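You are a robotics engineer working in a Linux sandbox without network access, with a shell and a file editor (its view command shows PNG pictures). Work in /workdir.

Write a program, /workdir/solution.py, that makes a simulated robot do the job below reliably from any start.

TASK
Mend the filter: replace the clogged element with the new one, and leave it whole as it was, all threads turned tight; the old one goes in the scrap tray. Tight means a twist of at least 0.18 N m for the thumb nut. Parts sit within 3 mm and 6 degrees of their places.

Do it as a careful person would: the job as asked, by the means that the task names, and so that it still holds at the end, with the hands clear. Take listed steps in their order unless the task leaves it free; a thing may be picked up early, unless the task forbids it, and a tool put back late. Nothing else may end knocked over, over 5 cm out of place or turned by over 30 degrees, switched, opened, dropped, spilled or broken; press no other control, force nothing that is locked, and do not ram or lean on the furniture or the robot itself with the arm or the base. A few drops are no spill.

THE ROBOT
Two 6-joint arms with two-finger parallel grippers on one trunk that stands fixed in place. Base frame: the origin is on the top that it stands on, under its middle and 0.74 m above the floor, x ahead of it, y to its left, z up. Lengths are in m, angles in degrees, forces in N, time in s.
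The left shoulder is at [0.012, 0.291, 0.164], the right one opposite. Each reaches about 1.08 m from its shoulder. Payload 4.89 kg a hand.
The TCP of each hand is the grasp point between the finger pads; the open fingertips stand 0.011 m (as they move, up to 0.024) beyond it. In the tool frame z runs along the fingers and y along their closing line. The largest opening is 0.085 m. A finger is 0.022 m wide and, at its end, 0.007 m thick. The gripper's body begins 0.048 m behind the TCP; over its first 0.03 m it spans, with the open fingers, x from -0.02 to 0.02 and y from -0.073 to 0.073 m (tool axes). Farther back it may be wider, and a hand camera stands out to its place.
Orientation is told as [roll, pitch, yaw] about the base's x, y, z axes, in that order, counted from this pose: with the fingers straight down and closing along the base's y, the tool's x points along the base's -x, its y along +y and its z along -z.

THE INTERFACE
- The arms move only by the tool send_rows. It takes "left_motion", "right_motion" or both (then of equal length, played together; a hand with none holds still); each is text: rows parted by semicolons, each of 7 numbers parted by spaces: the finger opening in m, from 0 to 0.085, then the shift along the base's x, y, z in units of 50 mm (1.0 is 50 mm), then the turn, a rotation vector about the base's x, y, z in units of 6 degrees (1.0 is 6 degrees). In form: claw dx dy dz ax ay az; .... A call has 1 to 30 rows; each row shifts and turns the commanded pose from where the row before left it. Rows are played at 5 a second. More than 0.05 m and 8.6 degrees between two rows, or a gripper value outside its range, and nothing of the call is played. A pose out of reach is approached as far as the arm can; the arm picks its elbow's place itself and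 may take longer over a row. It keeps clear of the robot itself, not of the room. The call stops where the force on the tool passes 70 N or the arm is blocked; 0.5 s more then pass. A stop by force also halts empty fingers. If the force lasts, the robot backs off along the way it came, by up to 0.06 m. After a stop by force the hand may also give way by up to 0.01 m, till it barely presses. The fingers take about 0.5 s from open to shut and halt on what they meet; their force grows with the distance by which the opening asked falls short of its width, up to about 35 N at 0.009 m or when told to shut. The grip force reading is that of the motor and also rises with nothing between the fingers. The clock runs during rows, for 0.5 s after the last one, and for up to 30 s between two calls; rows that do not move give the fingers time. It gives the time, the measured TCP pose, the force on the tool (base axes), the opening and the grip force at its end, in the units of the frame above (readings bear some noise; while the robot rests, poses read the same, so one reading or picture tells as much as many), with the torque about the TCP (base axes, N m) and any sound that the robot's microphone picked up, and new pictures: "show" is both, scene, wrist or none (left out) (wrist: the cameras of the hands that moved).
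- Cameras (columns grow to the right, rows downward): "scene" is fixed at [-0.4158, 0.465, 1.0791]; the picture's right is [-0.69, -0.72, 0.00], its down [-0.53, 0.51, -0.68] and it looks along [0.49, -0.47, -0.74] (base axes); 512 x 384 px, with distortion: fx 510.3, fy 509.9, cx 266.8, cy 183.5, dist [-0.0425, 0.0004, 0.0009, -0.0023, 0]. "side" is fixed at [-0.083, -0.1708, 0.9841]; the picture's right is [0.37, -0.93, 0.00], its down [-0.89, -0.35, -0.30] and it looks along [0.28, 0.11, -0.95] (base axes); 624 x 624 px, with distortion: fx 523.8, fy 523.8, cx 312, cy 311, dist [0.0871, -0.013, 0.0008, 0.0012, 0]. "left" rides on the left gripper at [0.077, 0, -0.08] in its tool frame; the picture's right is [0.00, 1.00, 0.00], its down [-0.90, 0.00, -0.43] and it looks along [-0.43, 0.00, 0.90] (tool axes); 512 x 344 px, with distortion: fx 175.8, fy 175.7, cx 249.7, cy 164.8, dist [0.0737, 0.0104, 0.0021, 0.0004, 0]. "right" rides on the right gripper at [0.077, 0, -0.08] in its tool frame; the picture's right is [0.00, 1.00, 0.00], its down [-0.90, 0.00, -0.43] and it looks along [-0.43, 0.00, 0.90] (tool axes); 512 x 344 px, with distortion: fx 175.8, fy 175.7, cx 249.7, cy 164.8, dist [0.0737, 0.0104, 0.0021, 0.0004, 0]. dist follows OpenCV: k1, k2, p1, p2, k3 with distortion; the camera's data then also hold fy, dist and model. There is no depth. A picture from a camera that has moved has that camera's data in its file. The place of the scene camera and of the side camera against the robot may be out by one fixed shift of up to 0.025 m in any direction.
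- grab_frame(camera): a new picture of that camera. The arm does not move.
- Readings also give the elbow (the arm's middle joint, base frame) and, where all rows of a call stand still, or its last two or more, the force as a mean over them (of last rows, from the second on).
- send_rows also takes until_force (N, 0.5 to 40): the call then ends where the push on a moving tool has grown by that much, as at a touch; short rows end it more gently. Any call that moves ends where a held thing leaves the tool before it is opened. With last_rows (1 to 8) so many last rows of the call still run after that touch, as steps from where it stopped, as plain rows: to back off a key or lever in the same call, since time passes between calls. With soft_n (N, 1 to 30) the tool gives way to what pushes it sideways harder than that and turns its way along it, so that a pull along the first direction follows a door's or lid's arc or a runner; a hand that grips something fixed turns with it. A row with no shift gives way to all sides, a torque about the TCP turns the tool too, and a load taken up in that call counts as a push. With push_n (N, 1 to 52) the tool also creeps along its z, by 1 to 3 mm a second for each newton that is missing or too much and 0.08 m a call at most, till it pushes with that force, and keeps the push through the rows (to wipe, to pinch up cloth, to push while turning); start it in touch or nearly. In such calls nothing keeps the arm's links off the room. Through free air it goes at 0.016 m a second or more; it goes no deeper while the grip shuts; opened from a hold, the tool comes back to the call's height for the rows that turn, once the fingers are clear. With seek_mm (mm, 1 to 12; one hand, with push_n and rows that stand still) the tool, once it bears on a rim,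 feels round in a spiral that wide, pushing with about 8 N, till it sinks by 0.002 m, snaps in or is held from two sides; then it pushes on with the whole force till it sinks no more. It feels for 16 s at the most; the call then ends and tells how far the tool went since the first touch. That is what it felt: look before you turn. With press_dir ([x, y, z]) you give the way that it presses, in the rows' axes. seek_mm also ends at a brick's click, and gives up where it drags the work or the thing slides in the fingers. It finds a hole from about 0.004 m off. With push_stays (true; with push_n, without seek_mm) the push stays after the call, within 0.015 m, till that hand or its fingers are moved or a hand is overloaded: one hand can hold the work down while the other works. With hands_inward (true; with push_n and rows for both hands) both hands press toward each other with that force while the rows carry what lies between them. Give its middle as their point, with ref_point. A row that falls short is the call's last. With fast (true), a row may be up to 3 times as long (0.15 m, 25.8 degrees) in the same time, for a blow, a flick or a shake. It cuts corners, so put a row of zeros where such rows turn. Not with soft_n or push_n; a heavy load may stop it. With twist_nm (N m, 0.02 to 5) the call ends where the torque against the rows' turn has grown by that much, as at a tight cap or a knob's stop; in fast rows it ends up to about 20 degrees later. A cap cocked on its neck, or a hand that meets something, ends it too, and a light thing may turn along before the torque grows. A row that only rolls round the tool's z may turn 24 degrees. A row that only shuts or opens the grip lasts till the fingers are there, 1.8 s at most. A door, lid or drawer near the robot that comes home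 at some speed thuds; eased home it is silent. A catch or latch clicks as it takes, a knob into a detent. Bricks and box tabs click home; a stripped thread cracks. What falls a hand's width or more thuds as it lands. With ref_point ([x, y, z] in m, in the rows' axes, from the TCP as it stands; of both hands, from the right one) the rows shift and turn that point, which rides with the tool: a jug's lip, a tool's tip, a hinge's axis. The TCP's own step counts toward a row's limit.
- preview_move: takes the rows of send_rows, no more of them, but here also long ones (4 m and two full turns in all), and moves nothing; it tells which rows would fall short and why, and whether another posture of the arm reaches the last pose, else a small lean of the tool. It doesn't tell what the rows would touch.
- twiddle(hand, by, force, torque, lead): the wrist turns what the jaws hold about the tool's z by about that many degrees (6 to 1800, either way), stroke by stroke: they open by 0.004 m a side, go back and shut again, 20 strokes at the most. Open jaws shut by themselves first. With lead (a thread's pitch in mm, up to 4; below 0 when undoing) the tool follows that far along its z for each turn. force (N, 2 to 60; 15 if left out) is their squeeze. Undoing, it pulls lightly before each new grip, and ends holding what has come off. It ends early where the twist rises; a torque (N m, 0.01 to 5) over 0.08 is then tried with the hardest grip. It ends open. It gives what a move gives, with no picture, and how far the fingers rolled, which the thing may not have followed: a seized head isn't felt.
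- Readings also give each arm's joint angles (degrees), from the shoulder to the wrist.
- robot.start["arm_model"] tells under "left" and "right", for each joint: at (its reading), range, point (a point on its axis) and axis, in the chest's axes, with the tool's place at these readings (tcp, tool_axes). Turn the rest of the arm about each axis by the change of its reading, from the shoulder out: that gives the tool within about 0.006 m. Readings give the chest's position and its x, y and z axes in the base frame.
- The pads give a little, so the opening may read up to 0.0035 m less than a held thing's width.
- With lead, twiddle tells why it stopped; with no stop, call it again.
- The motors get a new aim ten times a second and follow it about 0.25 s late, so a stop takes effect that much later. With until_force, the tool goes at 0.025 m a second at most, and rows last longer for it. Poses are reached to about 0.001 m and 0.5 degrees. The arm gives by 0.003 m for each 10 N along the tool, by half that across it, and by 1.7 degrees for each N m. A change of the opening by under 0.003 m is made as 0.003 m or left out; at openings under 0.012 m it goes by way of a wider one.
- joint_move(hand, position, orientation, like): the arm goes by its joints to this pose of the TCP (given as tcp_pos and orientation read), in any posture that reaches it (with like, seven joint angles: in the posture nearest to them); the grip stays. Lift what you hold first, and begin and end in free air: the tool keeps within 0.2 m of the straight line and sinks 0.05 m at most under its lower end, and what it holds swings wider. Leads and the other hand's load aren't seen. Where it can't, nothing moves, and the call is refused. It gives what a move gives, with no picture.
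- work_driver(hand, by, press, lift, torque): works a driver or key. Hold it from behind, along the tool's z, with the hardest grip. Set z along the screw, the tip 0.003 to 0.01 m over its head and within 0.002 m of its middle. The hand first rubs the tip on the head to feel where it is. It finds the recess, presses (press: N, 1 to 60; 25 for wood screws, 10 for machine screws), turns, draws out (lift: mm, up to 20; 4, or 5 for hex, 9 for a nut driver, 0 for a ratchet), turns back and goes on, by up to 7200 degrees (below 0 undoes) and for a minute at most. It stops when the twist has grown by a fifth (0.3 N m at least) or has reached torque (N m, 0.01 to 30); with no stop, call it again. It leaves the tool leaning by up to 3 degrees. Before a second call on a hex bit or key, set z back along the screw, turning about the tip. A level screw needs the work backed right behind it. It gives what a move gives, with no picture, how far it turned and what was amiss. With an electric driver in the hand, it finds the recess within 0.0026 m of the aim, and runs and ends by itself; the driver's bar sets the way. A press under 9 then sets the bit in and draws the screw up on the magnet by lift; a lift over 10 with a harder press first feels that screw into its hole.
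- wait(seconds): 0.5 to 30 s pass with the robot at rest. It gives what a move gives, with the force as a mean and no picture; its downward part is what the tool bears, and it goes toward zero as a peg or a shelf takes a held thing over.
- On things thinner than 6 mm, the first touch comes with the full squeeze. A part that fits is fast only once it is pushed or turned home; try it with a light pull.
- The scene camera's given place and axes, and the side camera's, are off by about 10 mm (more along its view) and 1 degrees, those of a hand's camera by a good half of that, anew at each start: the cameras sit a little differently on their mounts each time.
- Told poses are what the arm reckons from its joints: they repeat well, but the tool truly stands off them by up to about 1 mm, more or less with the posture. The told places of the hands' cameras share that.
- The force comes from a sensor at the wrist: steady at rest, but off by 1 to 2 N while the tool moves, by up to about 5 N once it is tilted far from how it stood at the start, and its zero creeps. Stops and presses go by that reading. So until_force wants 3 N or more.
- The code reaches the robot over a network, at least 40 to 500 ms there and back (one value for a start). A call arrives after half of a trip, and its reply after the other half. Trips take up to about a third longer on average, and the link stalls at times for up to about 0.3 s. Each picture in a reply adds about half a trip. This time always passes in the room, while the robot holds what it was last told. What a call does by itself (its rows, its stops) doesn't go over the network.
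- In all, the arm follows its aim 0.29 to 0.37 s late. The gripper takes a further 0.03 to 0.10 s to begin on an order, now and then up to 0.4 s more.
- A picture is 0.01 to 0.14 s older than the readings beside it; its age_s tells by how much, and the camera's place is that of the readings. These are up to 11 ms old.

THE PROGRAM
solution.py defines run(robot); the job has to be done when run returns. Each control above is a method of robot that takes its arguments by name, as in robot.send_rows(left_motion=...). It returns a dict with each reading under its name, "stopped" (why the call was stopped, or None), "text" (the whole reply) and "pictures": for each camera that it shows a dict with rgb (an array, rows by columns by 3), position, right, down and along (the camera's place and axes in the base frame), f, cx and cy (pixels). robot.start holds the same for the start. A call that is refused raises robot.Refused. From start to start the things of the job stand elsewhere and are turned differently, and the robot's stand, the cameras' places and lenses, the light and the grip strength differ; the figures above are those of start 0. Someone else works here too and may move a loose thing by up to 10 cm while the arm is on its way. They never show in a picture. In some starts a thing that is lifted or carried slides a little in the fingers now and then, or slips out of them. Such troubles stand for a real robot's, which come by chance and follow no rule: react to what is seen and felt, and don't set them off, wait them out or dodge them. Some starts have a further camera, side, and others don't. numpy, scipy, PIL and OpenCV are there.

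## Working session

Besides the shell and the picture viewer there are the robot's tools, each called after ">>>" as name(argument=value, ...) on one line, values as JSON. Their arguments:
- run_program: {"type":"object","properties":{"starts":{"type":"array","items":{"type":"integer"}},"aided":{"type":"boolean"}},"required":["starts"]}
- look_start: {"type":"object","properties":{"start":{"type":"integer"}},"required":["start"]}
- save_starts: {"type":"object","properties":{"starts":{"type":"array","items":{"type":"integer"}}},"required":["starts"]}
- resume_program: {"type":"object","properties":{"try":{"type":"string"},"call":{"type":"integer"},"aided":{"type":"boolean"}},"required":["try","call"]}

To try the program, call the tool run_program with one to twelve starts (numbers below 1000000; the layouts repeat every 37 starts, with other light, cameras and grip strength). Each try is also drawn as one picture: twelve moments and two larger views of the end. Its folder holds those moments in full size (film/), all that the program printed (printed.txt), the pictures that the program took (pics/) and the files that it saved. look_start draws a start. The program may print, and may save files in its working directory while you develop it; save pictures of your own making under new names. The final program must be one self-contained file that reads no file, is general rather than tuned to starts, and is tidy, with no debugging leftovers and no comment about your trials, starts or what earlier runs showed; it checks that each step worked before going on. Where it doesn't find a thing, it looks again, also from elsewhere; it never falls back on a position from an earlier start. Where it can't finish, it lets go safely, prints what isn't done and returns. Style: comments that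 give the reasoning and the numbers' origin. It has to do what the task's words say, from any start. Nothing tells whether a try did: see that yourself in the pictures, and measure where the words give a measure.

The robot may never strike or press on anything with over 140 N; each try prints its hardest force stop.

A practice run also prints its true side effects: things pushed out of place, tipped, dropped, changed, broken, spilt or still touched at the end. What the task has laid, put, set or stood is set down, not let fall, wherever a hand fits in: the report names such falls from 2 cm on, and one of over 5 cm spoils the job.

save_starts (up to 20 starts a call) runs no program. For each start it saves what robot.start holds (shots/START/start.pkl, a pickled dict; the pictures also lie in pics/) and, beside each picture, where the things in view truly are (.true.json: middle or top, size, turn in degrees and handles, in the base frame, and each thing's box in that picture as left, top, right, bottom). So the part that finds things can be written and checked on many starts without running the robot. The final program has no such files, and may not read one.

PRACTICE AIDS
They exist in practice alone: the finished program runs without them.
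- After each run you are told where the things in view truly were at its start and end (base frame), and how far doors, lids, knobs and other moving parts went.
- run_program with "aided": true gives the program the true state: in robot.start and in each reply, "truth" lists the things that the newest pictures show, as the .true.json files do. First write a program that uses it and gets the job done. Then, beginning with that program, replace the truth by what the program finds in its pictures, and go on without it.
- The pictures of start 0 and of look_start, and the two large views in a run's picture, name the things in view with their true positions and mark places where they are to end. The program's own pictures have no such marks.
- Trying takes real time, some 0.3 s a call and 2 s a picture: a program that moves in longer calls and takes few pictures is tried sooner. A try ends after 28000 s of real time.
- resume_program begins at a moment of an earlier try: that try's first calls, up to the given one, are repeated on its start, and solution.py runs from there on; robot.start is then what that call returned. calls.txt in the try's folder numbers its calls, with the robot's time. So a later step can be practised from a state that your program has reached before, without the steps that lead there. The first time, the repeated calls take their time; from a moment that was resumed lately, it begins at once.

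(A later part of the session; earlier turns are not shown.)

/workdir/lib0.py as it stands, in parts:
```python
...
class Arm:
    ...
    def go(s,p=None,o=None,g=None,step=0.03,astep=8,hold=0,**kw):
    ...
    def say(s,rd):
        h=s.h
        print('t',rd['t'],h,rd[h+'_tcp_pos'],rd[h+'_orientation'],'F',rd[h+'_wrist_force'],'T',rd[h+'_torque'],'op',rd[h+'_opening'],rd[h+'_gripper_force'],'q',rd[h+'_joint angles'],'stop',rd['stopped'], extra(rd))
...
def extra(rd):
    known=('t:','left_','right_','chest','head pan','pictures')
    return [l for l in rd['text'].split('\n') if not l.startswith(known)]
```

View /workdir/v/a.png

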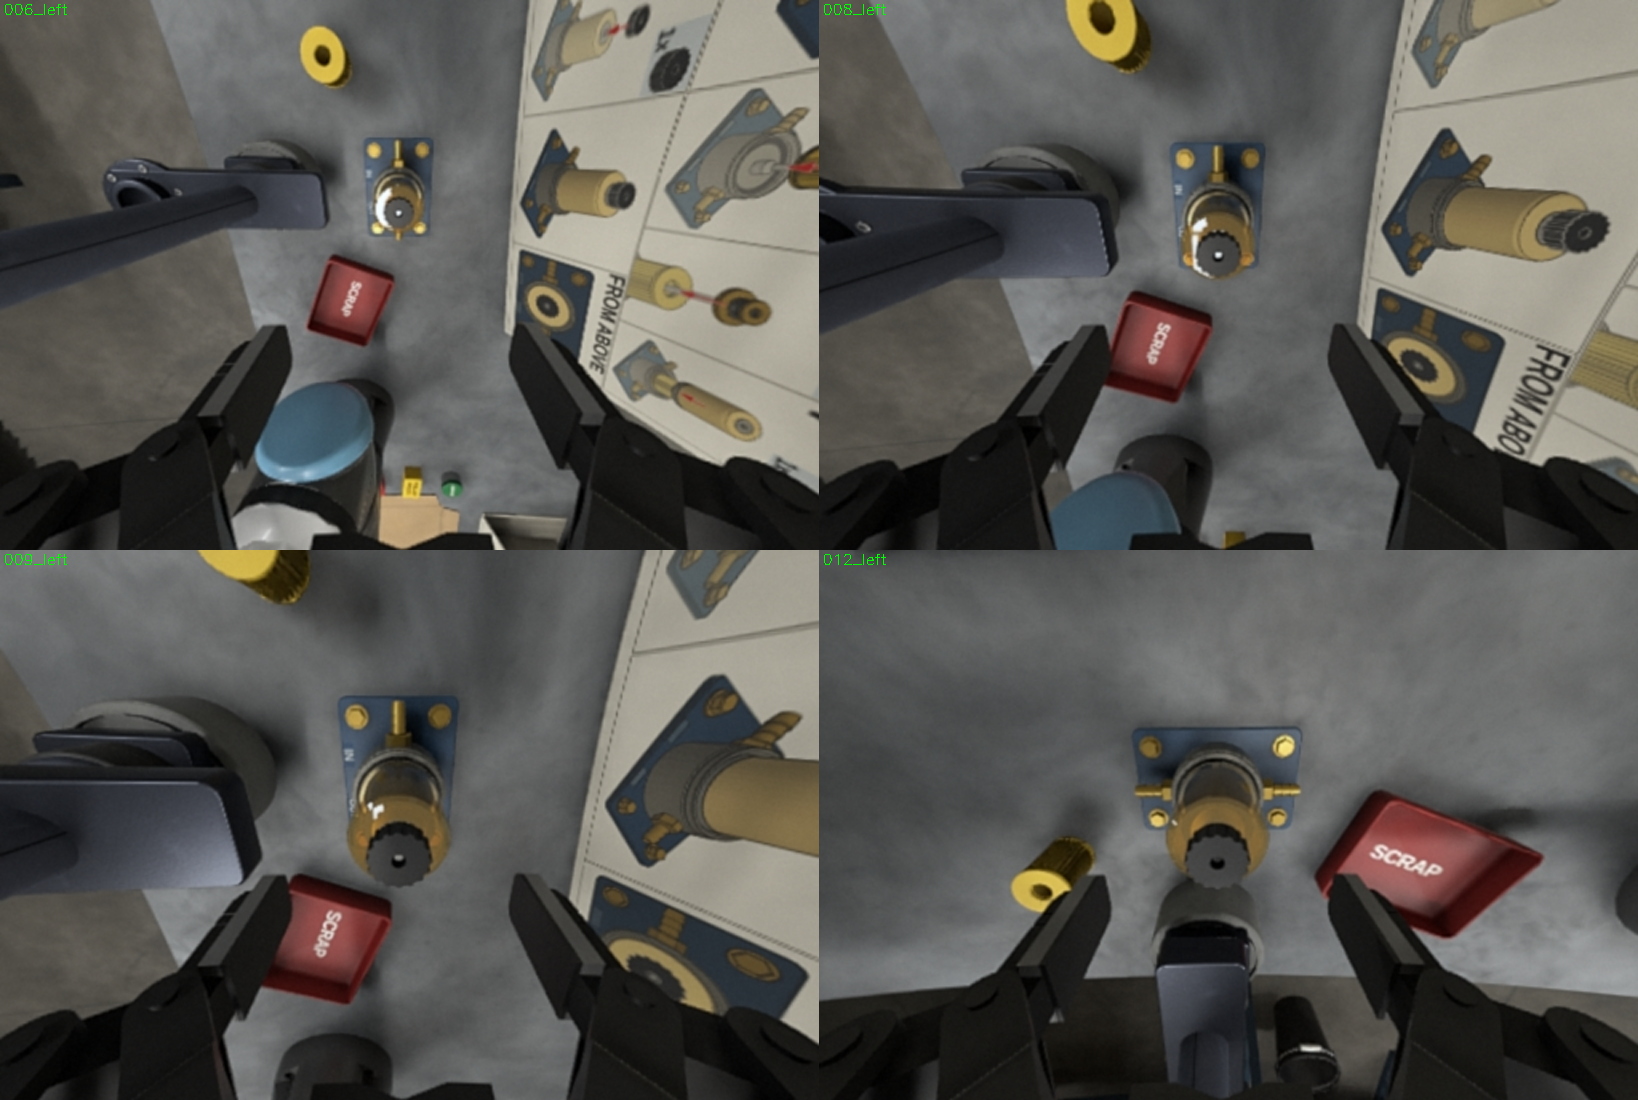

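```bash
cd /workdir; cat > geo.py <<'E'
import numpy as np, cv2, json
def K(p): return np.array([[p['f'],0,p['cx']],[0,p['fy'],p['cy']],[0,0,1.]])
def Rc(p): return np.array([p['right'],p['down'],p['along']],float)
def proj(p,X):
    X=np.asarray(X,float).reshape(-1,3)
    c=(X-np.array(p['position']))@Rc(p).T
    return cv2.projectPoints(c,np.zeros(3),np.zeros(3),K(p),np.array(p['dist'],float))[0].reshape(-1,2)
def ray(p,uv):
    n=cv2.undistortPointsIter(np.asarray(uv,float).reshape(-1,1,2),K(p),np.array(p['dist'],float),None,None,(3,50,1e-9)).reshape(-1,2)
    d=np.c_[n,np.ones(len(n))]@Rc(p); return d/np.linalg.norm(d,axis=1)[:,None]
def onz(p,uv,z):
    d=ray(p,uv); o=np.array(p['position']); return o+d*((z-o[2])/d[:,2])[:,None]
def tri(obs):
    A=np.zeros((3,3));b=np.zeros(3)
    for p,uv in obs:
        d=ray(p,uv)[0]; M=np.eye(3)-np.outer(d,d); A+=M; b+=M@np.array(p['position'])
    X=np.linalg.solve(A,b); return X,[np.round(proj(p,X)[0]-uv,1).tolist() for p,uv in obs]
def load(f):
    p=json.load(open(f+'.json')); p['rgb']=cv2.imread(f+'.png')[:,:,::-1].copy(); return p
def ortho(p,x0,x1,y0,y1,z,res):
    xs=np.arange(x1,x0,-res); ys=np.arange(y1,y0,-res)
    X,Y=np.meshgrid(xs,ys,indexing='ij')
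    P=np.stack([X,Y,X*0+z],-1).reshape(-1,3)
    uv=proj(p,P).astype(np.float32); dep=(P-np.array(p['position']))@np.array(p['along'])
    uv[dep<0.01]=-100
    uv=uv.reshape(*X.shape,2)
    return cv2.remap(p['rgb'],uv[...,0],uv[...,1],cv2.INTER_CUBIC)
E
python3 -c "
from geo import *
P={n:load('runs/004_start0/pics/%s_left'%n) for n in ('006','008','009','010','012','013','014')}
s=1.6
def u(x,y,ox=0,oy=0): return np.array([(x-ox)/s,(y-oy)/s])
print('br +y',tri([(P['006'],u(322,176)),(P['008'],u(1104,199,819)),(P['009'],u(228,775,0,550)),(P['012'],u(1161,966,819,550))]))
print('br -y',tri([(P['006'],u(326,225)),(P['008'],u(1110,272,819)),(P['009'],u(248,878,0,550)),(P['012'],u(1246,965,819,550))]))
print('nut',tri([(P['006'],u(398.5,212.5)),(P['008'],u(1218,255,819)),(P['009'],u(398.5,859,0,550)),(P['012'],u(1217,862,819,550))]))
ims=[ortho(P[n],-0.1,0.25,-0.15,0.15,z,0.0007) for z in (0.135,0.005) for n in ('006','008','013')]
cv2.imwrite('v/a.png',np.vstack([np.hstack(ims[:3]),np.hstack(ims[3:])])[:,:,::-1])
"
```

```text
br +y (array([0.07266139, 0.02648514, 0.10587613]), [[0.0, 0.1], [-2.1, 1.3], [-1.0, 4.3], [-3.8, -4.1]])
br -y (array([ 0.06981535, -0.02351233,  0.10547707]), [[-0.3, 1.6], [0.0, 0.9], [-0.3, 0.0], [-3.5, -2.0]])
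nut (array([ 0.14404896, -0.00837772,  0.11029201]), [[0.1, 1.2], [-0.3, 0.7], [-0.2, -1.4], [-2.2, -0.5]])
```

View /workdir/v/a.png

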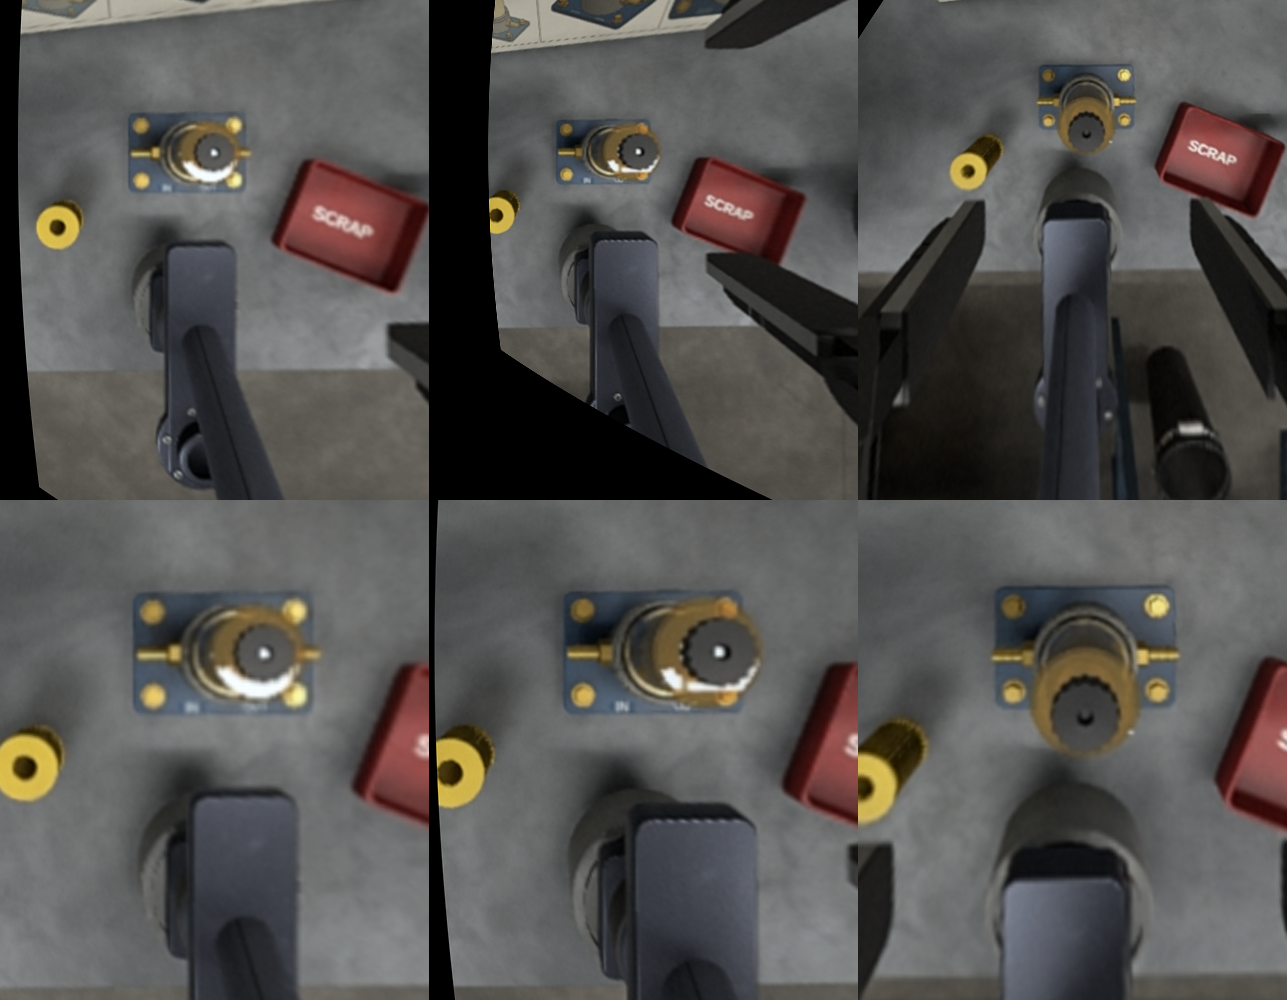

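```bash
cd /workdir; cat >> lib0.py <<'E'
def tr(rd,*names):
    for t in rd.get('truth',[]):
        if t['name'] in names: print('   ',t['name'],t.get('centre'),t.get('yaw'),t.get('tilt'),t.get('foot_top_z'))
E
sed -i "s/known=('t:','left_','right_','chest','head pan','pictures')/known=('t:','left_','right_','chest','head pan','pictures','left joints','right joints')/" lib0.py
cat > solution.py <<'E'
import os,sys,pickle
sys.path.insert(0,'/workdir')
from lib0 import *
def run(robot):
    A=Arm(robot,'left')
    F=np.array([0.145,-0.01])
    A.go([0.25,0.1,0.33],[0,0,-135])
    A.go([*F,0.2],g=0.045)
    rd=A.go([*F,0.122],hold=2,show='wrist'); tr(rd,'thumb nut')
    for k in range(6):
        rd=robot.twiddle(hand='left',by=-360,lead=-1.0,force=20)
        A.say(rd)
        rd=robot.grab_frame(camera='left'); tr(rd,'thumb nut','filter bowl')
        if A.rd['left_opening']<0.031 : break
    print(rd.keys())
E
```

```text
(no output)
```

>>> run_program(starts=[0], aided=true)

```text
start 0: the program ran to its end; ended at 195 s after 15 calls; force stops 0; side effects: none; picture: runs/005_start0/film.png
truly, at the start (base frame, m): new element middle [0.076, 0.121, 0.024], turned -176.0 degrees; spring seat middle [0.145, -0.01, 0.086], turned -90.0 degrees; filter bowl middle [0.145, -0.01, 0.064], turned -90.0 degrees; thumb nut middle [0.145, -0.01, 0.104], turned -90.0 degrees; clogged element middle [0.145, -0.01, 0.056], turned -90.0 degrees; scrap tray top [0.07, -0.176, 0.004], turned -112.0 degrees; filter leaflet middle [0.389, -0.018, 0.133], turned -84.0 degrees
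truly, at the end (base frame, m): new element middle [0.076, 0.121, 0.024], turned -176.0 degrees; spring seat middle [0.145, -0.01, 0.086], turned -90.0 degrees; filter bowl middle [0.145, -0.01, 0.064], turned -90.0 degrees; thumb nut middle [0.145, -0.01, 0.11], turned -90.0 degrees; clogged element middle [0.145, -0.01, 0.056], turned -90.0 degrees; scrap tray top [0.07, -0.176, 0.004], turned -112.0 degrees; scrap tray middle [0.07, -0.176, 0.013], turned -112.0 degrees; filter leaflet middle [0.389, -0.018, 0.133], turned -84.0 degrees
0852 0.1 q [38.5, -20.0, 0.0, 109.0, 89.2, 90.1, -96.6] stop None []
t 6.1 left [0.1445, -0.0101, 0.1992] [0.1, 0.1, -135.0] F [0.2, -0.4, 0.3] T [0.08, 0.02, 0.02] op 0.0451 0.0 q [61.2, -6.3, 0.0, 118.1, 111.8, 90.2, -73.9] stop None []
t 7.7 left [0.1441, -0.0102, 0.1213] [0.2, 0.0, -135.0] F [-0.1, -0.4, 0.4] T [0.05, -0.02, 0.0] op 0.0451 0.1 q [61.1, -0.5, 0.0, 125.7, 125.3, 90.0, -73.9] stop None []
    thumb nut [0.145, -0.01, 0.104] -90.0 0 [0.096, 0.111]
t 32.3 left [0.1447, -0.0101, 0.1228] [0.2, -0.1, 45.1] F [-0.2, -0.5, 0.1] T [0.05, -0.04, 0.0] op 0.0439 0.0 q [61.1, -0.5, 0.0, 125.3, 124.6, 90.0, 106.2] stop None ['fingers rolled: -360.0', 'strokes: 3']
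    filter bowl [0.145, -0.01, 0.064] -90.0 0 [0.032, 0.097]
    thumb nut [0.145, -0.01, 0.105] -90.0 0 [0.097, 0.112]
t 64.4 left [0.1448, -0.0101, 0.1234] [0.2, 0.4, 44.9] F [-0.1, -0.7, 0.2] T [0.11, -0.03, 0.01] op 0.0439 0.0 q [60.8, -0.7, 0.0, 125.4, 124.7, 89.5, 105.7] stop None ['fingers rolled: -360.0', 'strokes: 3']
    filter bowl [0.145, -0.01, 0.064] -90.0 0 [0.032, 0.097]
    thumb nut [0.145, -0.01, 0.106] -90.0 0 [0.098, 0.113]
t 97.1 left [0.1445, -0.0098, 0.1243] [-1.2, 0.7, 45.0] F [0.2, -0.6, 0.3] T [0.09, 0.02, 0.01] op 0.0439 0.0 q [60.9, -1.4, 0.0, 126.4, 126.3, 89.7, 105.9] stop None ['fingers rolled: -360.0', 'strokes: 3']
    filter bowl [0.145, -0.01, 0.064] -90.0 0 [0.032, 0.097]
    thumb nut [0.145, -0.01, 0.107] -90.0 0 [0.099, 0.114]
t 130.7 left [0.1451, -0.0092, 0.1247] [-0.8, 0.4, 44.8] F [0.2, -0.6, 0.4] T [0.1, 0.0, 0.0] op 0.0439 0.0 q [60.9, -1.3, 0.0, 126.1, 125.7, 89.8, 105.6] stop None ['fingers rolled: -360.0', 'strokes: 3']
    filter bowl [0.145, -0.01, 0.064] -90.0 0 [0.032, 0.097]
    thumb nut [0.145, -0.01, 0.108] -90.0 0 [0.1, 0.115]
t 162.8 left [0.1447, -0.0097, 0.1253] [-0.7, -0.4, 44.8] F [-0.2, -0.6, 0.5] T [0.09, -0.03, 0.01] op 0.0439 0.1 q [61.3, -1.0, 0.0, 125.6, 125.1, 90.5, 106.2] stop None ['fingers rolled: -360.0', 'strokes: 3']
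    filter bowl [0.145, -0.01, 0.064] -90.0 0 [0.032, 0.097]
    thumb nut [0.145, -0.01, 0.109] -90.0 0 [0.101, 0.116]
t 195.3 left [0.1449, -0.0099, 0.1258] [0.2, -0.9, 45.0] F [0.4, -0.9, 0.4] T [0.13, 0.07, 0.02] op 0.0439 0.0 q [61.5, -0.5, 0.0, 124.8, 123.8, 90.8, 106.5] stop None ['fingers rolled: -360.0', 'strokes: 3']
    filter bowl [0.145, -0.01, 0.064] -90.0 0 [0.032, 0.097]
    thumb nut [0.145, -0.01, 0.11] -90.0 0 [0.102, 0.117]
dict_keys(['stopped', 'text', 'taken', 'truth', 'pictures'])
```

```bash
cd /workdir; cat > solution.py <<'E'
import os,sys,pickle
sys.path.insert(0,'/workdir')
from lib0 import *
def row(g,dz=0,dy=0): return '%.4f 0 0 %.5f 0 0 %.4f'%(g,dz/0.05,dy/6)
def run(robot):
    A=Arm(robot,'left')
    F=np.array([0.145,-0.01])
    A.go([0.25,0.1,0.33],[0,0,-195])
    A.go([*F,0.2],g=0.040)
    rd=A.go([*F,0.122],hold=2,show='wrist'); tr(rd,'thumb nut')
    G=0.022
    rd=robot.send_rows(left_motion=';'.join([row(G)]*3)); A.say(rd)
    for k in range(60):
        rows=[row(G,0.001/3/5,24)]*5+[row(G,0.002)]+[row(G)]*3
        rd=robot.send_rows(left_motion=';'.join(rows)); print(k,rd['t'],rd['left_tcp_pos'],rd['left_orientation'],rd['left_wrist_force'],rd['left_torque'],rd['left_opening'],rd['stopped'])
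        if rd['left_wrist_force'][2]>-1.5 and k>3: break
        rows=[row(G,-0.002),row(0.04)]+[row(0.04,0,-24)]*5+[row(0.04),row(G)]
        rd=robot.send_rows(left_motion=';'.join(rows),show='wrist' if k%6==0 else 'none'); tr(rd,'thumb nut')
    A.p=np.array(rd['left_tcp_pos']); A.o=np.array([0,0,-75.]); A.g=G
    rd=A.go(show='wrist'); tr(rd,'thumb nut')
    rd=A.go(A.p+[0,0,0.02],step=0.004,show='wrist'); tr(rd,'thumb nut')
E
```

```text
(no output)
```

>>> run_program(starts=[0], aided=true)

```text
start 0: the program ran to its end; ended at 129 s after 43 calls; force stops 0; side effects: ff nut is still touched; picture: runs/006_start0/film.png
truly, at the start (base frame, m): new element middle [0.076, 0.121, 0.024], turned -176.0 degrees; spring seat middle [0.145, -0.01, 0.086], turned -90.0 degrees; filter bowl middle [0.145, -0.01, 0.064], turned -90.0 degrees; thumb nut middle [0.145, -0.01, 0.104], turned -90.0 degrees; clogged element middle [0.145, -0.01, 0.056], turned -90.0 degrees; scrap tray top [0.07, -0.176, 0.004], turned -112.0 degrees; filter leaflet middle [0.389, -0.018, 0.133], turned -84.0 degrees
truly, at the end (base frame, m): new element middle [0.076, 0.121, 0.024], turned -176.0 degrees; spring seat middle [0.145, -0.01, 0.086], turned -90.0 degrees; filter bowl middle [0.145, -0.01, 0.064], turned -90.0 degrees; thumb nut middle [0.144, -0.008, 0.132], turned 32.0 degrees; clogged element middle [0.145, -0.01, 0.056], turned -90.0 degrees; scrap tray top [0.07, -0.176, 0.004], turned -112.0 degrees; scrap tray middle [0.07, -0.176, 0.013], turned -112.0 degrees; filter leaflet middle [0.389, -0.018, 0.133], turned -84.0 degrees
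0.113]
6 50.6 [0.145, -0.0101, 0.126] [0.0, -0.4, -74.7] [0.4, -7.5, -5.2] [0.03, -0.13, -0.02] 0.0293 None
    thumb nut [0.145, -0.01, 0.106] 31.0 0 [0.099, 0.114]
7 56.8 [0.1449, -0.0102, 0.1266] [0.0, -0.2, -74.8] [1.1, -7.1, -4.9] [-0.06, -0.13, 0.01] 0.0293 None
    thumb nut [0.145, -0.01, 0.107] 151.0 0 [0.099, 0.114]
8 63.1 [0.1451, -0.0101, 0.127] [-0.2, -0.3, -75.0] [1.5, -7.0, -5.1] [-0.03, 0.1, 0.0] 0.0293 None
    thumb nut [0.145, -0.01, 0.107] -89.0 0 [0.099, 0.114]
9 69.3 [0.1448, -0.0103, 0.1276] [-0.1, -0.3, -74.7] [1.3, -7.7, -5.3] [-0.06, -0.13, 0.04] 0.0293 None
    thumb nut [0.145, -0.01, 0.107] 31.0 0 [0.1, 0.115]
10 75.5 [0.1451, -0.0106, 0.1279] [0.1, -0.2, -74.7] [0.4, -7.1, -5.3] [-0.04, -0.32, 0.03] 0.0293 None
    thumb nut [0.145, -0.01, 0.108] 151.0 0 [0.1, 0.115]
11 82.0 [0.1451, -0.0102, 0.1289] [0.1, -0.3, -74.8] [0.7, -7.9, -4.4] [-0.04, -0.28, 0.0] 0.0293 None
    thumb nut [0.145, -0.01, 0.108] -89.0 0 [0.1, 0.115]
12 88.2 [0.1451, -0.0101, 0.1292] [0.1, -0.2, -74.8] [1.3, -7.6, -4.4] [-0.07, 0.02, -0.01] 0.0293 None
    thumb nut [0.145, -0.01, 0.108] 32.0 0 [0.101, 0.116]
13 94.4 [0.145, -0.01, 0.1295] [-0.1, -0.3, -74.7] [1.0, -7.1, -4.5] [-0.08, 0.0, 0.01] 0.0293 None
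    thumb nut [0.145, -0.01, 0.109] 152.0 0 [0.101, 0.116]
14 100.7 [0.1449, -0.0104, 0.13] [0.0, -0.4, -74.7] [0.9, -7.8, -5.4] [-0.05, -0.24, 0.03] 0.0293 None
    thumb nut [0.145, -0.01, 0.109] -89.0 0 [0.101, 0.116]
15 106.9 [0.145, -0.0104, 0.1307] [0.1, -0.4, -75.0] [1.4, -7.4, -4.9] [-0.1, -0.27, 0.03] 0.0293 None
    thumb nut [0.145, -0.01, 0.109] 31.0 0 [0.102, 0.117]
16 113.5 [0.1448, -0.0103, 0.131] [0.3, -0.1, -74.8] [2.5, -5.0, -4.2] [0.0, -0.32, 0.01] 0.0293 None
    thumb nut [0.145, -0.01, 0.11] 151.0 0 [0.102, 0.117]
17 119.7 [0.1449, -0.0102, 0.1316] [0.0, -0.2, -74.7] [3.1, -4.1, -4.1] [0.04, -0.04, 0.01] 0.0293 None
    thumb nut [0.145, -0.01, 0.11] -89.0 0 [0.102, 0.118]
18 126.0 [0.1446, -0.0099, 0.1341] [0.0, 0.0, -74.6] [1.8, -3.1, -0.3] [-0.02, -0.11, 0.01] 0.0293 None
t 126.8 left [0.1446, -0.0099, 0.1341] [0.0, 0.0, -74.6] F [2.0, -3.0, 0.0] T [-0.02, -0.08, 0.0] op 0.0293 20.9 q [61.0, -1.7, 0.0, 124.5, 122.9, 90.0, -13.6] stop None []
    thumb nut [0.145, -0.009, 0.112] 32.0 0 [0.105, 0.12]
t 128.5 left [0.1442, -0.0093, 0.1542] [-0.1, 0.1, -74.9] F [0.0, -0.9, 0.2] T [0.12, -0.02, 0.0] op 0.0293 20.7 q [61.0, -3.4, 0.0, 122.7, 119.1, 89.9, -13.9] stop None []
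    thumb nut [0.144, -0.008, 0.132] 32.0 0 [0.125, 0.14]
```

```bash
cd /workdir; cat runs/006*/printed.txt | cut -c1-170 | head -40
```

```text
t 5.7 left [0.2493, 0.1006, 0.3315] [0.3, 0.1, 164.8] F [0.3, -0.6, -0.1] T [0.06, 0.03, 0.0] op 0.0852 0.1 q [38.0, -20.2, 0.0, 108.7, 88.7, 89.8, -157.2] stop None []
t 7.7 left [0.1439, -0.0092, 0.2002] [-0.1, 0.0, 165.0] F [0.3, -0.1, -0.1] T [0.01, 0.04, 0.02] op 0.0401 0.1 q [61.2, -6.5, 0.0, 118.0, 111.5, 90.1, -133.9] stop None [
t 9.3 left [0.1443, -0.0083, 0.1227] [0.1, 0.0, 165.0] F [0.2, 0.1, 0.3] T [-0.03, 0.0, 0.01] op 0.0401 0.1 q [60.9, -0.8, 0.0, 125.8, 125.0, 89.9, -134.1] stop None []
    thumb nut [0.145, -0.01, 0.104] -90.0 0 [0.096, 0.111]
t 10.8 left [0.1441, -0.0094, 0.1231] [0.4, 0.0, 165.0] F [-1.6, -3.1, 1.0] T [-0.15, 0.01, 0.01] op 0.0288 22.1 q [61.0, -0.9, 0.0, 125.8, 125.2, 89.7, -134.1] stop None
0 13.3 [0.1449, -0.0108, 0.1235] [0.3, -0.3, -74.9] [0.9, -7.0, -5.4] [-0.05, -0.21, -0.01] 0.0288 None
    thumb nut [0.145, -0.01, 0.104] 30.0 0 [0.097, 0.112]
1 19.5 [0.1449, -0.01, 0.124] [0.0, -0.2, -74.8] [3.3, -4.5, -5.6] [-0.01, -0.01, -0.01] 0.0288 None
    thumb nut [0.145, -0.01, 0.105] 150.0 0 [0.097, 0.112]
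2 25.8 [0.145, -0.0107, 0.1243] [0.2, -0.2, -75.2] [0.0, -7.3, -5.5] [-0.08, -0.32, -0.03] 0.0288 None
    thumb nut [0.145, -0.01, 0.105] -90.0 0 [0.097, 0.112]
3 32.0 [0.1448, -0.0102, 0.1248] [0.0, -0.3, -74.8] [1.3, -6.9, -5.2] [-0.01, -0.01, -0.01] 0.0288 None
    thumb nut [0.145, -0.01, 0.105] 30.0 0 [0.098, 0.113]
4 38.2 [0.1449, -0.0102, 0.1252] [0.1, -0.3, -74.7] [1.5, -7.5, -5.9] [0.02, -0.07, 0.01] 0.0288 None
    thumb nut [0.145, -0.01, 0.106] 151.0 0 [0.098, 0.113]
5 44.4 [0.145, -0.0103, 0.1256] [0.2, -0.2, -74.6] [0.1, -6.8, -4.9] [-0.06, -0.13, -0.03] 0.0293 None
    thumb nut [0.145, -0.01, 0.106] -89.0 0 [0.098, 0.113]
6 50.6 [0.145, -0.0101, 0.126] [0.0, -0.4, -74.7] [0.4, -7.5, -5.2] [0.03, -0.13, -0.02] 0.0293 None
    thumb nut [0.145, -0.01, 0.106] 31.0 0 [0.099, 0.114]
7 56.8 [0.1449, -0.0102, 0.1266] [0.0, -0.2, -74.8] [1.1, -7.1, -4.9] [-0.06, -0.13, 0.01] 0.0293 None
    thumb nut [0.145, -0.01, 0.107] 151.0 0 [0.099, 0.114]
8 63.1 [0.1451, -0.0101, 0.127] [-0.2, -0.3, -75.0] [1.5, -7.0, -5.1] [-0.03, 0.1, 0.0] 0.0293 None
    thumb nut [0.145, -0.01, 0.107] -89.0 0 [0.099, 0.114]
9 69.3 [0.1448, -0.0103, 0.1276] [-0.1, -0.3, -74.7] [1.3, -7.7, -5.3] [-0.06, -0.13, 0.04] 0.0293 None
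    thumb nut [0.145, -0.01, 0.107] 31.0 0 [0.1, 0.115]
10 75.5 [0.1451, -0.0106, 0.1279] [0.1, -0.2, -74.7] [0.4, -7.1, -5.3] [-0.04, -0.32, 0.03] 0.0293 None
    thumb nut [0.145, -0.01, 0.108] 151.0 0 [0.1, 0.115]
11 82.0 [0.1451, -0.0102, 0.1289] [0.1, -0.3, -74.8] [0.7, -7.9, -4.4] [-0.04, -0.28, 0.0] 0.0293 None
    thumb nut [0.145, -0.01, 0.108] -89.0 0 [0.1, 0.115]
12 88.2 [0.1451, -0.0101, 0.1292] [0.1, -0.2, -74.8] [1.3, -7.6, -4.4] [-0.07, 0.02, -0.01] 0.0293 None
    thumb nut [0.145, -0.01, 0.108] 32.0 0 [0.101, 0.116]
13 94.4 [0.145, -0.01, 0.1295] [-0.1, -0.3, -74.7] [1.0, -7.1, -4.5] [-0.08, 0.0, 0.01] 0.0293 None
    thumb nut [0.145, -0.01, 0.109] 152.0 0 [0.101, 0.116]
14 100.7 [0.1449, -0.0104, 0.13] [0.0, -0.4, -74.7] [0.9, -7.8, -5.4] [-0.05, -0.24, 0.03] 0.0293 None
    thumb nut [0.145, -0.01, 0.109] -89.0 0 [0.101, 0.116]
15 106.9 [0.145, -0.0104, 0.1307] [0.1, -0.4, -75.0] [1.4, -7.4, -4.9] [-0.1, -0.27, 0.03] 0.0293 None
    thumb nut [0.145, -0.01, 0.109] 31.0 0 [0.102, 0.117]
16 113.5 [0.1448, -0.0103, 0.131] [0.3, -0.1, -74.8] [2.5, -5.0, -4.2] [0.0, -0.32, 0.01] 0.0293 None
    thumb nut [0.145, -0.01, 0.11] 151.0 0 [0.102, 0.117]
17 119.7 [0.1449, -0.0102, 0.1316] [0.0, -0.2, -74.7] [3.1, -4.1, -4.1] [0.04, -0.04, 0.01] 0.0293 None
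```

```bash
cd /workdir; cat > solution.py <<'E'
import os,sys,pickle
sys.path.insert(0,'/workdir')
from lib0 import *
def row(g,d=(0,0,0),dy=0): return '%.4f %.5f %.5f %.5f 0 0 %.4f'%(g,*(np.array(d)/0.05),dy/6)
def run(robot):
    A=Arm(robot,'left')
    A.go([0.2,0.05,0.2],[0,0,-135])
    def s(rows,tag=''):
        rd=robot.send_rows(left_motion=';'.join(rows)); print(tag,rd['t'],rd['left_tcp_pos'],rd['left_orientation'],rd['left_wrist_force'])
    for i in range(3): s([row(.085)]*2,'still')
    for i in range(5): s([row(.085,(0.0003,0,0))],'+.3x')
    for i in range(5): s([row(.085,(-0.0003,0,0))],'-.3x')
    for i in range(3): s([row(.085,(0,0.001,0))],'+1y')
    for i in range(3): s([row(.085,(0,-0.001,0))],'-1y')
    for i in range(4):
        s([row(.085,(0,0,-0.02))]*3,'down'); s([row(.085,(0,0,0.02))]*3,'up')
    for i in range(4):
        s([row(.085,(0,0.03,0))]*4,'left'); s([row(.085,(0,-0.03,0))]*4,'right')
    for i in range(3):
        s([row(.085,dy=20)]*3,'ccw'); s([row(.085,dy=-20)]*3,'cw')
    s([row(.085)]*5,'still')
    rd=robot.wait(seconds=3); A.say(rd)
E
```

```text
(no output)
```

>>> run_program(starts=[0])

```text
start 0: the program ran to its end; ended at 55 s after 44 calls; force stops 0; side effects: none; picture: runs/007_start0/film.png
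truly, at the start (base frame, m): new element middle [0.076, 0.121, 0.024], turned -176.0 degrees; spring seat middle [0.145, -0.01, 0.086], turned -90.0 degrees; filter bowl middle [0.145, -0.01, 0.064], turned -90.0 degrees; thumb nut middle [0.145, -0.01, 0.104], turned -90.0 degrees; clogged element middle [0.145, -0.01, 0.056], turned -90.0 degrees; scrap tray top [0.07, -0.176, 0.004], turned -112.0 degrees; filter leaflet middle [0.389, -0.018, 0.133], turned -84.0 degrees
truly, at the end (base frame, m): new element middle [0.076, 0.121, 0.024], turned -176.0 degrees; spring seat middle [0.145, -0.01, 0.086], turned -90.0 degrees; filter bowl middle [0.145, -0.01, 0.064], turned -90.0 degrees; thumb nut middle [0.145, -0.01, 0.104], turned -90.0 degrees; clogged element middle [0.145, -0.01, 0.056], turned -90.0 degrees; scrap tray top [0.07, -0.176, 0.004], turned -112.0 degrees; filter leaflet middle [0.389, -0.018, 0.133], turned -84.0 degrees; scrap tray middle [0.07, -0.176, 0.013], turned -112.0 degrees; light switch rocker middle [0.534, 0.2, 0.453], turned to 7.0 degrees (shut -7.0, open 7.0)
truly, parts that move: light switch rocker turns from -7 (shut) to 7 (open) degrees: 7 at the start, 7 to 7 on the way, 7 at the end
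.3, 0.1, 0.1]
-.3x 13.1 [0.2017, 0.0497, 0.2002] [0.0, 0.1, -135.0] [0.5, 0.2, 0.0]
-.3x 13.9 [0.2009, 0.0506, 0.2003] [0.0, 0.1, -135.0] [0.4, -0.2, 0.1]
-.3x 14.8 [0.2001, 0.0498, 0.2002] [0.0, 0.1, -135.0] [0.5, -0.4, 0.1]
-.3x 15.6 [0.2001, 0.0499, 0.2003] [0.0, 0.1, -135.0] [0.6, -0.2, -0.1]
+1y 16.5 [0.1999, 0.0512, 0.2004] [0.0, 0.1, -135.0] [0.8, 0.0, 0.5]
+1y 17.3 [0.1999, 0.0528, 0.1999] [0.0, 0.0, -135.0] [0.6, -0.3, -0.3]
+1y 18.2 [0.2, 0.0528, 0.2] [-0.1, 0.1, -135.0] [0.7, -0.2, -0.1]
-1y 19.0 [0.2, 0.0528, 0.2] [0.0, 0.1, -135.0] [0.7, -0.2, -0.3]
-1y 19.9 [0.2001, 0.0512, 0.2002] [-0.1, 0.1, -135.0] [0.5, -0.3, -0.3]
-1y 20.7 [0.2002, 0.0499, 0.2001] [-0.1, 0.1, -135.0] [0.5, -0.2, 0.2]
down 21.9 [0.1999, 0.0502, 0.1399] [-0.1, 0.1, -135.0] [0.2, -0.5, 0.4]
up 23.2 [0.1996, 0.0503, 0.2006] [0.0, 0.1, -135.0] [-0.2, 0.0, 0.0]
down 24.4 [0.1997, 0.0501, 0.1406] [-0.1, 0.1, -135.0] [0.4, -0.4, 0.3]
up 25.7 [0.1997, 0.0501, 0.2004] [0.0, 0.1, -135.0] [0.4, -0.8, -0.3]
down 26.9 [0.1999, 0.0499, 0.1399] [-0.1, 0.1, -135.0] [0.4, -0.2, 0.3]
up 28.2 [0.1999, 0.0501, 0.2] [0.0, 0.1, -135.0] [-0.2, -0.8, -0.2]
down 29.4 [0.1999, 0.0501, 0.1399] [-0.1, 0.1, -135.0] [0.6, -0.5, 0.5]
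up 30.7 [0.1999, 0.0499, 0.2003] [0.0, 0.1, -135.0] [0.1, -0.1, 0.3]
left 32.1 [0.1996, 0.1699, 0.1998] [0.1, -0.1, -135.0] [0.2, -0.2, 0.4]
right 33.6 [0.1998, 0.0503, 0.2002] [-0.2, 0.3, -135.0] [-0.3, 0.0, 0.1]
left 35.0 [0.2, 0.1701, 0.2004] [0.2, -0.1, -135.0] [-0.4, -0.8, 0.1]
right 36.5 [0.1998, 0.05, 0.2003] [-0.2, 0.3, -135.0] [-0.1, -0.3, 0.4]
left 37.9 [0.2003, 0.1698, 0.1995] [0.1, -0.1, -135.0] [-0.1, -0.4, 0.2]
right 39.3 [0.1999, 0.0498, 0.2] [-0.2, 0.3, -135.0] [-0.1, 0.1, -0.2]
left 40.8 [0.1994, 0.1695, 0.2003] [0.2, -0.1, -135.0] [0.3, -0.7, 0.0]
right 42.2 [0.1999, 0.0499, 0.2] [-0.2, 0.3, -135.0] [0.3, 0.1, 0.3]
ccw 43.7 [0.1998, 0.0501, 0.2] [0.0, 0.1, -75.0] [0.1, -0.4, -0.2]
cw 44.9 [0.1998, 0.05, 0.1999] [-0.1, 0.1, -135.0] [-0.1, -0.2, 0.2]
ccw 46.1 [0.2, 0.05, 0.2004] [0.0, 0.1, -74.9] [0.1, -0.3, 0.5]
cw 47.4 [0.1999, 0.0499, 0.2003] [-0.1, 0.0, -135.1] [0.1, -0.3, 0.1]
ccw 48.6 [0.1999, 0.05, 0.2002] [0.0, 0.0, -74.9] [0.1, -0.2, 0.1]
cw 49.9 [0.1999, 0.0499, 0.2001] [-0.1, 0.0, -135.1] [0.2, -0.9, 0.3]
still 51.5 [0.1999, 0.0499, 0.2002] [-0.1, 0.0, -134.9] [0.1, -0.6, 0.2]
t 55.1 left [0.1999, 0.0499, 0.2002] [-0.1, 0.0, -134.9] F [0.2, -0.8, 0.1] T [0.12, 0.02, 0.02] op 0.0852 0.1 q [49.5, -12.9, 0.0, 123.2, 110.1, 90.0, -85.4] stop None []
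```

```bash
cd /workdir; cat runs/007*/printed.txt | cut -c1-110 | head -24
```

```text
t 4.1 left [0.2001, 0.0497, 0.2003] [0.0, 0.2, -135.2] F [0.6, -0.3, 0.2] T [0.08, 0.09, 0.01] op 0.0852 0.1 q
still 5.1 [0.2002, 0.0498, 0.2004] [0.0, 0.1, -135.0] [0.7, 0.0, 0.2]
still 6.2 [0.2002, 0.0498, 0.2004] [0.0, 0.1, -135.0] [0.3, -0.2, 0.2]
still 7.2 [0.2002, 0.0498, 0.2004] [0.0, 0.1, -135.0] [0.7, -0.1, 0.2]
+.3x 8.1 [0.2002, 0.0498, 0.2004] [0.0, 0.1, -135.0] [0.6, 0.1, 0.2]
+.3x 8.9 [0.2002, 0.0498, 0.2004] [0.0, 0.1, -135.0] [0.6, -0.1, 0.1]
+.3x 9.7 [0.2002, 0.0498, 0.2004] [0.0, 0.1, -135.0] [0.5, 0.0, 0.0]
+.3x 10.6 [0.2017, 0.0497, 0.2002] [-0.1, 0.1, -135.0] [0.1, -0.1, -0.2]
+.3x 11.4 [0.2017, 0.0497, 0.2002] [0.0, 0.1, -135.0] [0.3, 0.0, -0.3]
-.3x 12.3 [0.2017, 0.0497, 0.2002] [0.0, 0.1, -135.0] [0.3, 0.1, 0.1]
-.3x 13.1 [0.2017, 0.0497, 0.2002] [0.0, 0.1, -135.0] [0.5, 0.2, 0.0]
-.3x 13.9 [0.2009, 0.0506, 0.2003] [0.0, 0.1, -135.0] [0.4, -0.2, 0.1]
-.3x 14.8 [0.2001, 0.0498, 0.2002] [0.0, 0.1, -135.0] [0.5, -0.4, 0.1]
-.3x 15.6 [0.2001, 0.0499, 0.2003] [0.0, 0.1, -135.0] [0.6, -0.2, -0.1]
+1y 16.5 [0.1999, 0.0512, 0.2004] [0.0, 0.1, -135.0] [0.8, 0.0, 0.5]
+1y 17.3 [0.1999, 0.0528, 0.1999] [0.0, 0.0, -135.0] [0.6, -0.3, -0.3]
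+1y 18.2 [0.2, 0.0528, 0.2] [-0.1, 0.1, -135.0] [0.7, -0.2, -0.1]
-1y 19.0 [0.2, 0.0528, 0.2] [0.0, 0.1, -135.0] [0.7, -0.2, -0.3]
-1y 19.9 [0.2001, 0.0512, 0.2002] [-0.1, 0.1, -135.0] [0.5, -0.3, -0.3]
-1y 20.7 [0.2002, 0.0499, 0.2001] [-0.1, 0.1, -135.0] [0.5, -0.2, 0.2]
down 21.9 [0.1999, 0.0502, 0.1399] [-0.1, 0.1, -135.0] [0.2, -0.5, 0.4]
up 23.2 [0.1996, 0.0503, 0.2006] [0.0, 0.1, -135.0] [-0.2, 0.0, 0.0]
down 24.4 [0.1997, 0.0501, 0.1406] [-0.1, 0.1, -135.0] [0.4, -0.4, 0.3]
up 25.7 [0.1997, 0.0501, 0.2004] [0.0, 0.1, -135.0] [0.4, -0.8, -0.3]
```

```bash
cd /workdir; cat > solution.py <<'E'
import os,sys,pickle
sys.path.insert(0,'/workdir')
from lib0 import *
def run(robot):
    A=Arm(robot,'left'); A.g=0.022; A.o=np.array([0,0,-75.])
    F=np.array([0.145,-0.01])
    N=[0.20,0.22]; B=[0.2,0.14]; S=[0.14,0.20]
    A.go([*F,0.17],[0,0,-135],show='wrist')
    A.go([*N,0.17])
    A.go([*N,0.04],show='wrist')
    rd=A.go([*N,0.02],step=0.002,until_force=4); tr(rd,'thumb nut')
    rd=A.go(g=0.045,hold=1,show='wrist'); tr(rd,'thumb nut')
    A.go([*N,0.07],show='wrist')
    A.go([*N,0.18],g=0.075)
    A.go([*F,0.18])
    A.go([*F,0.13],show='wrist')
    A.go([*F,0.092])
    rd=A.go(g=0.046,hold=2,show='wrist'); tr(rd,'filter bowl')
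    rd=A.go([*F,0.11],step=0.004,show='wrist'); tr(rd,'filter bowl','spring seat')
    rd=A.go([*F,0.19],step=0.01,show='wrist'); tr(rd,'filter bowl','spring seat')
    A.go([*B,0.19])
    A.go([*B,0.075])
    rd=A.go([*B,0.05],step=0.002,until_force=4); tr(rd,'filter bowl')
    rd=A.go(g=0.07,hold=1,show='wrist'); tr(rd,'filter bowl')
    A.go([*B,0.12],show='wrist')
    A.go([*B,0.18])
    A.go([*F,0.18],g=0.05,show='wrist')
    A.go([*F,0.14],show='wrist')
    A.go([*F,0.107],show='wrist')
    A.go([F[0]-0.04,F[1]-0.04,0.16],show='wrist')
E
```

```text
(no output)
```

>>> resume_program(try="006_start0", call=43, aided=true)

```text
start 0: the program ran to its end; ended at 166 s after 23 calls; force stops 0; side effects: none; picture: runs/008_start0/film.png
truly, at the start (base frame, m): new element middle [0.076, 0.121, 0.024], turned -176.0 degrees; spring seat middle [0.145, -0.01, 0.086], turned -90.0 degrees; filter bowl middle [0.145, -0.01, 0.064], turned -90.0 degrees; thumb nut middle [0.145, -0.01, 0.104], turned -90.0 degrees; clogged element middle [0.145, -0.01, 0.056], turned -90.0 degrees; scrap tray top [0.07, -0.176, 0.004], turned -112.0 degrees; filter leaflet middle [0.389, -0.018, 0.133], turned -84.0 degrees
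truly, at the end (base frame, m): new element middle [0.076, 0.121, 0.024], turned -176.0 degrees; spring seat middle [0.145, -0.01, 0.086], turned -90.0 degrees; filter bowl middle [0.2, 0.14, 0.032], turned -90.0 degrees; thumb nut middle [0.201, 0.221, 0.008], turned -30.0 degrees; clogged element middle [0.145, -0.01, 0.056], turned -90.0 degrees; scrap tray top [0.07, -0.176, 0.004], turned -112.0 degrees; scrap tray middle [0.07, -0.176, 0.013], turned -112.0 degrees; filter leaflet middle [0.389, -0.018, 0.133], turned -84.0 degrees
filter bowl [0.145, -0.01, 0.082] -90.0 0 [0.05, 0.114]
t 150.9 left [0.1456, -0.0096, 0.2038] [0.0, 0.0, -135.0] F [-0.3, -0.6, -0.2] T [0.1, -0.03, 0.0] op 0.0528 20.5 q [61.0, -6.6, 0.0, 117.6, 110.9, 90.0, -74.0] stop None []
    spring seat [0.145, -0.01, 0.086] -90.0 0 [0.08, 0.092]
    filter bowl [0.145, -0.01, 0.162] -90.0 0 [0.13, 0.195]
t 152.8 left [0.2, 0.1406, 0.2039] [0.0, 0.0, -134.9] F [-0.1, -0.9, 0.0] T [0.13, -0.04, 0.0] op 0.0528 20.8 q [38.0, -27.8, 0.0, 131.7, 103.9, 90.0, -96.9] stop None []
t 154.2 left [0.2, 0.1402, 0.0893] [-0.1, 0.0, -135.0] F [-0.2, -0.7, 0.2] T [0.11, -0.05, 0.0] op 0.0528 20.9 q [38.1, -17.6, 0.0, 144.9, 127.3, 90.0, -96.9] stop None []
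t 156.9 left [0.2001, 0.14, 0.0737] [0.0, 0.0, -135.0] F [0.2, -0.7, 0.9] T [0.06, -0.03, 0.01] op 0.0528 20.5 q [38.1, -15.2, 0.0, 146.5, 131.2, 90.0, -96.9] stop stopped in row 10 (left hand): the force on the tool changed by as much as was asked; the commanded pose now lies on the row's line, as far along as the tool got ["stopped in row 10 (left hand): the force on the tool changed by as much as was asked; the commanded pose now lies on the row's line, as far along as the tool got"]
    filter bowl [0.2, 0.14, 0.032] -90.0 0 [0.0, 0.065]
t 158.1 left [0.2001, 0.1399, 0.0737] [0.0, 0.0, -135.0] F [0.1, -0.3, 0.9] T [0.03, -0.01, 0.0] op 0.0703 0.1 q [38.1, -15.2, 0.0, 146.5, 131.2, 90.0, -96.9] stop None []
    filter bowl [0.2, 0.14, 0.032] -90.0 0 [0.0, 0.065]
t 159.2 left [0.2, 0.1402, 0.1195] [0.0, 0.0, -134.9] F [0.1, -1.0, 0.5] T [0.14, -0.01, 0.01] op 0.0703 0.0 q [38.1, -21.5, 0.0, 141.8, 120.3, 90.0, -96.8] stop None []
t 160.3 left [0.1998, 0.1402, 0.1802] [0.0, 0.0, -134.9] F [0.4, -1.2, 0.4] T [0.16, 0.02, 0.01] op 0.0703 0.1 q [38.1, -26.6, 0.0, 134.7, 108.2, 90.0, -96.8] stop None []
t 162.1 left [0.1448, -0.0097, 0.1797] [-0.1, 0.2, -134.9] F [0.1, -0.5, 0.5] T [0.08, 0.0, 0.02] op 0.0504 0.0 q [61.1, -5.1, 0.0, 120.0, 114.8, 90.2, -73.8] stop None []
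t 163.2 left [0.1452, -0.0097, 0.1395] [-0.1, 0.1, -135.0] F [0.0, -0.7, 0.7] T [0.1, -0.02, 0.03] op 0.0504 0.0 q [61.0, -2.1, 0.0, 124.0, 121.8, 90.0, -74.0] stop None []
t 164.3 left [0.1452, -0.0096, 0.1064] [-0.1, 0.1, -134.9] F [0.1, -0.3, 0.5] T [0.06, 0.0, 0.01] op 0.0504 0.1 q [61.0, 1.0, 0.0, 126.8, 127.7, 90.0, -74.0] stop None []
t 165.7 left [0.1052, -0.0497, 0.1599] [0.1, 0.2, -134.9] F [0.0, -1.0, 0.5] T [0.13, -0.02, -0.01] op 0.0504 0.1 q [68.1, 1.1, 0.0, 117.3, 118.4, 90.2, -66.8] stop None []
```

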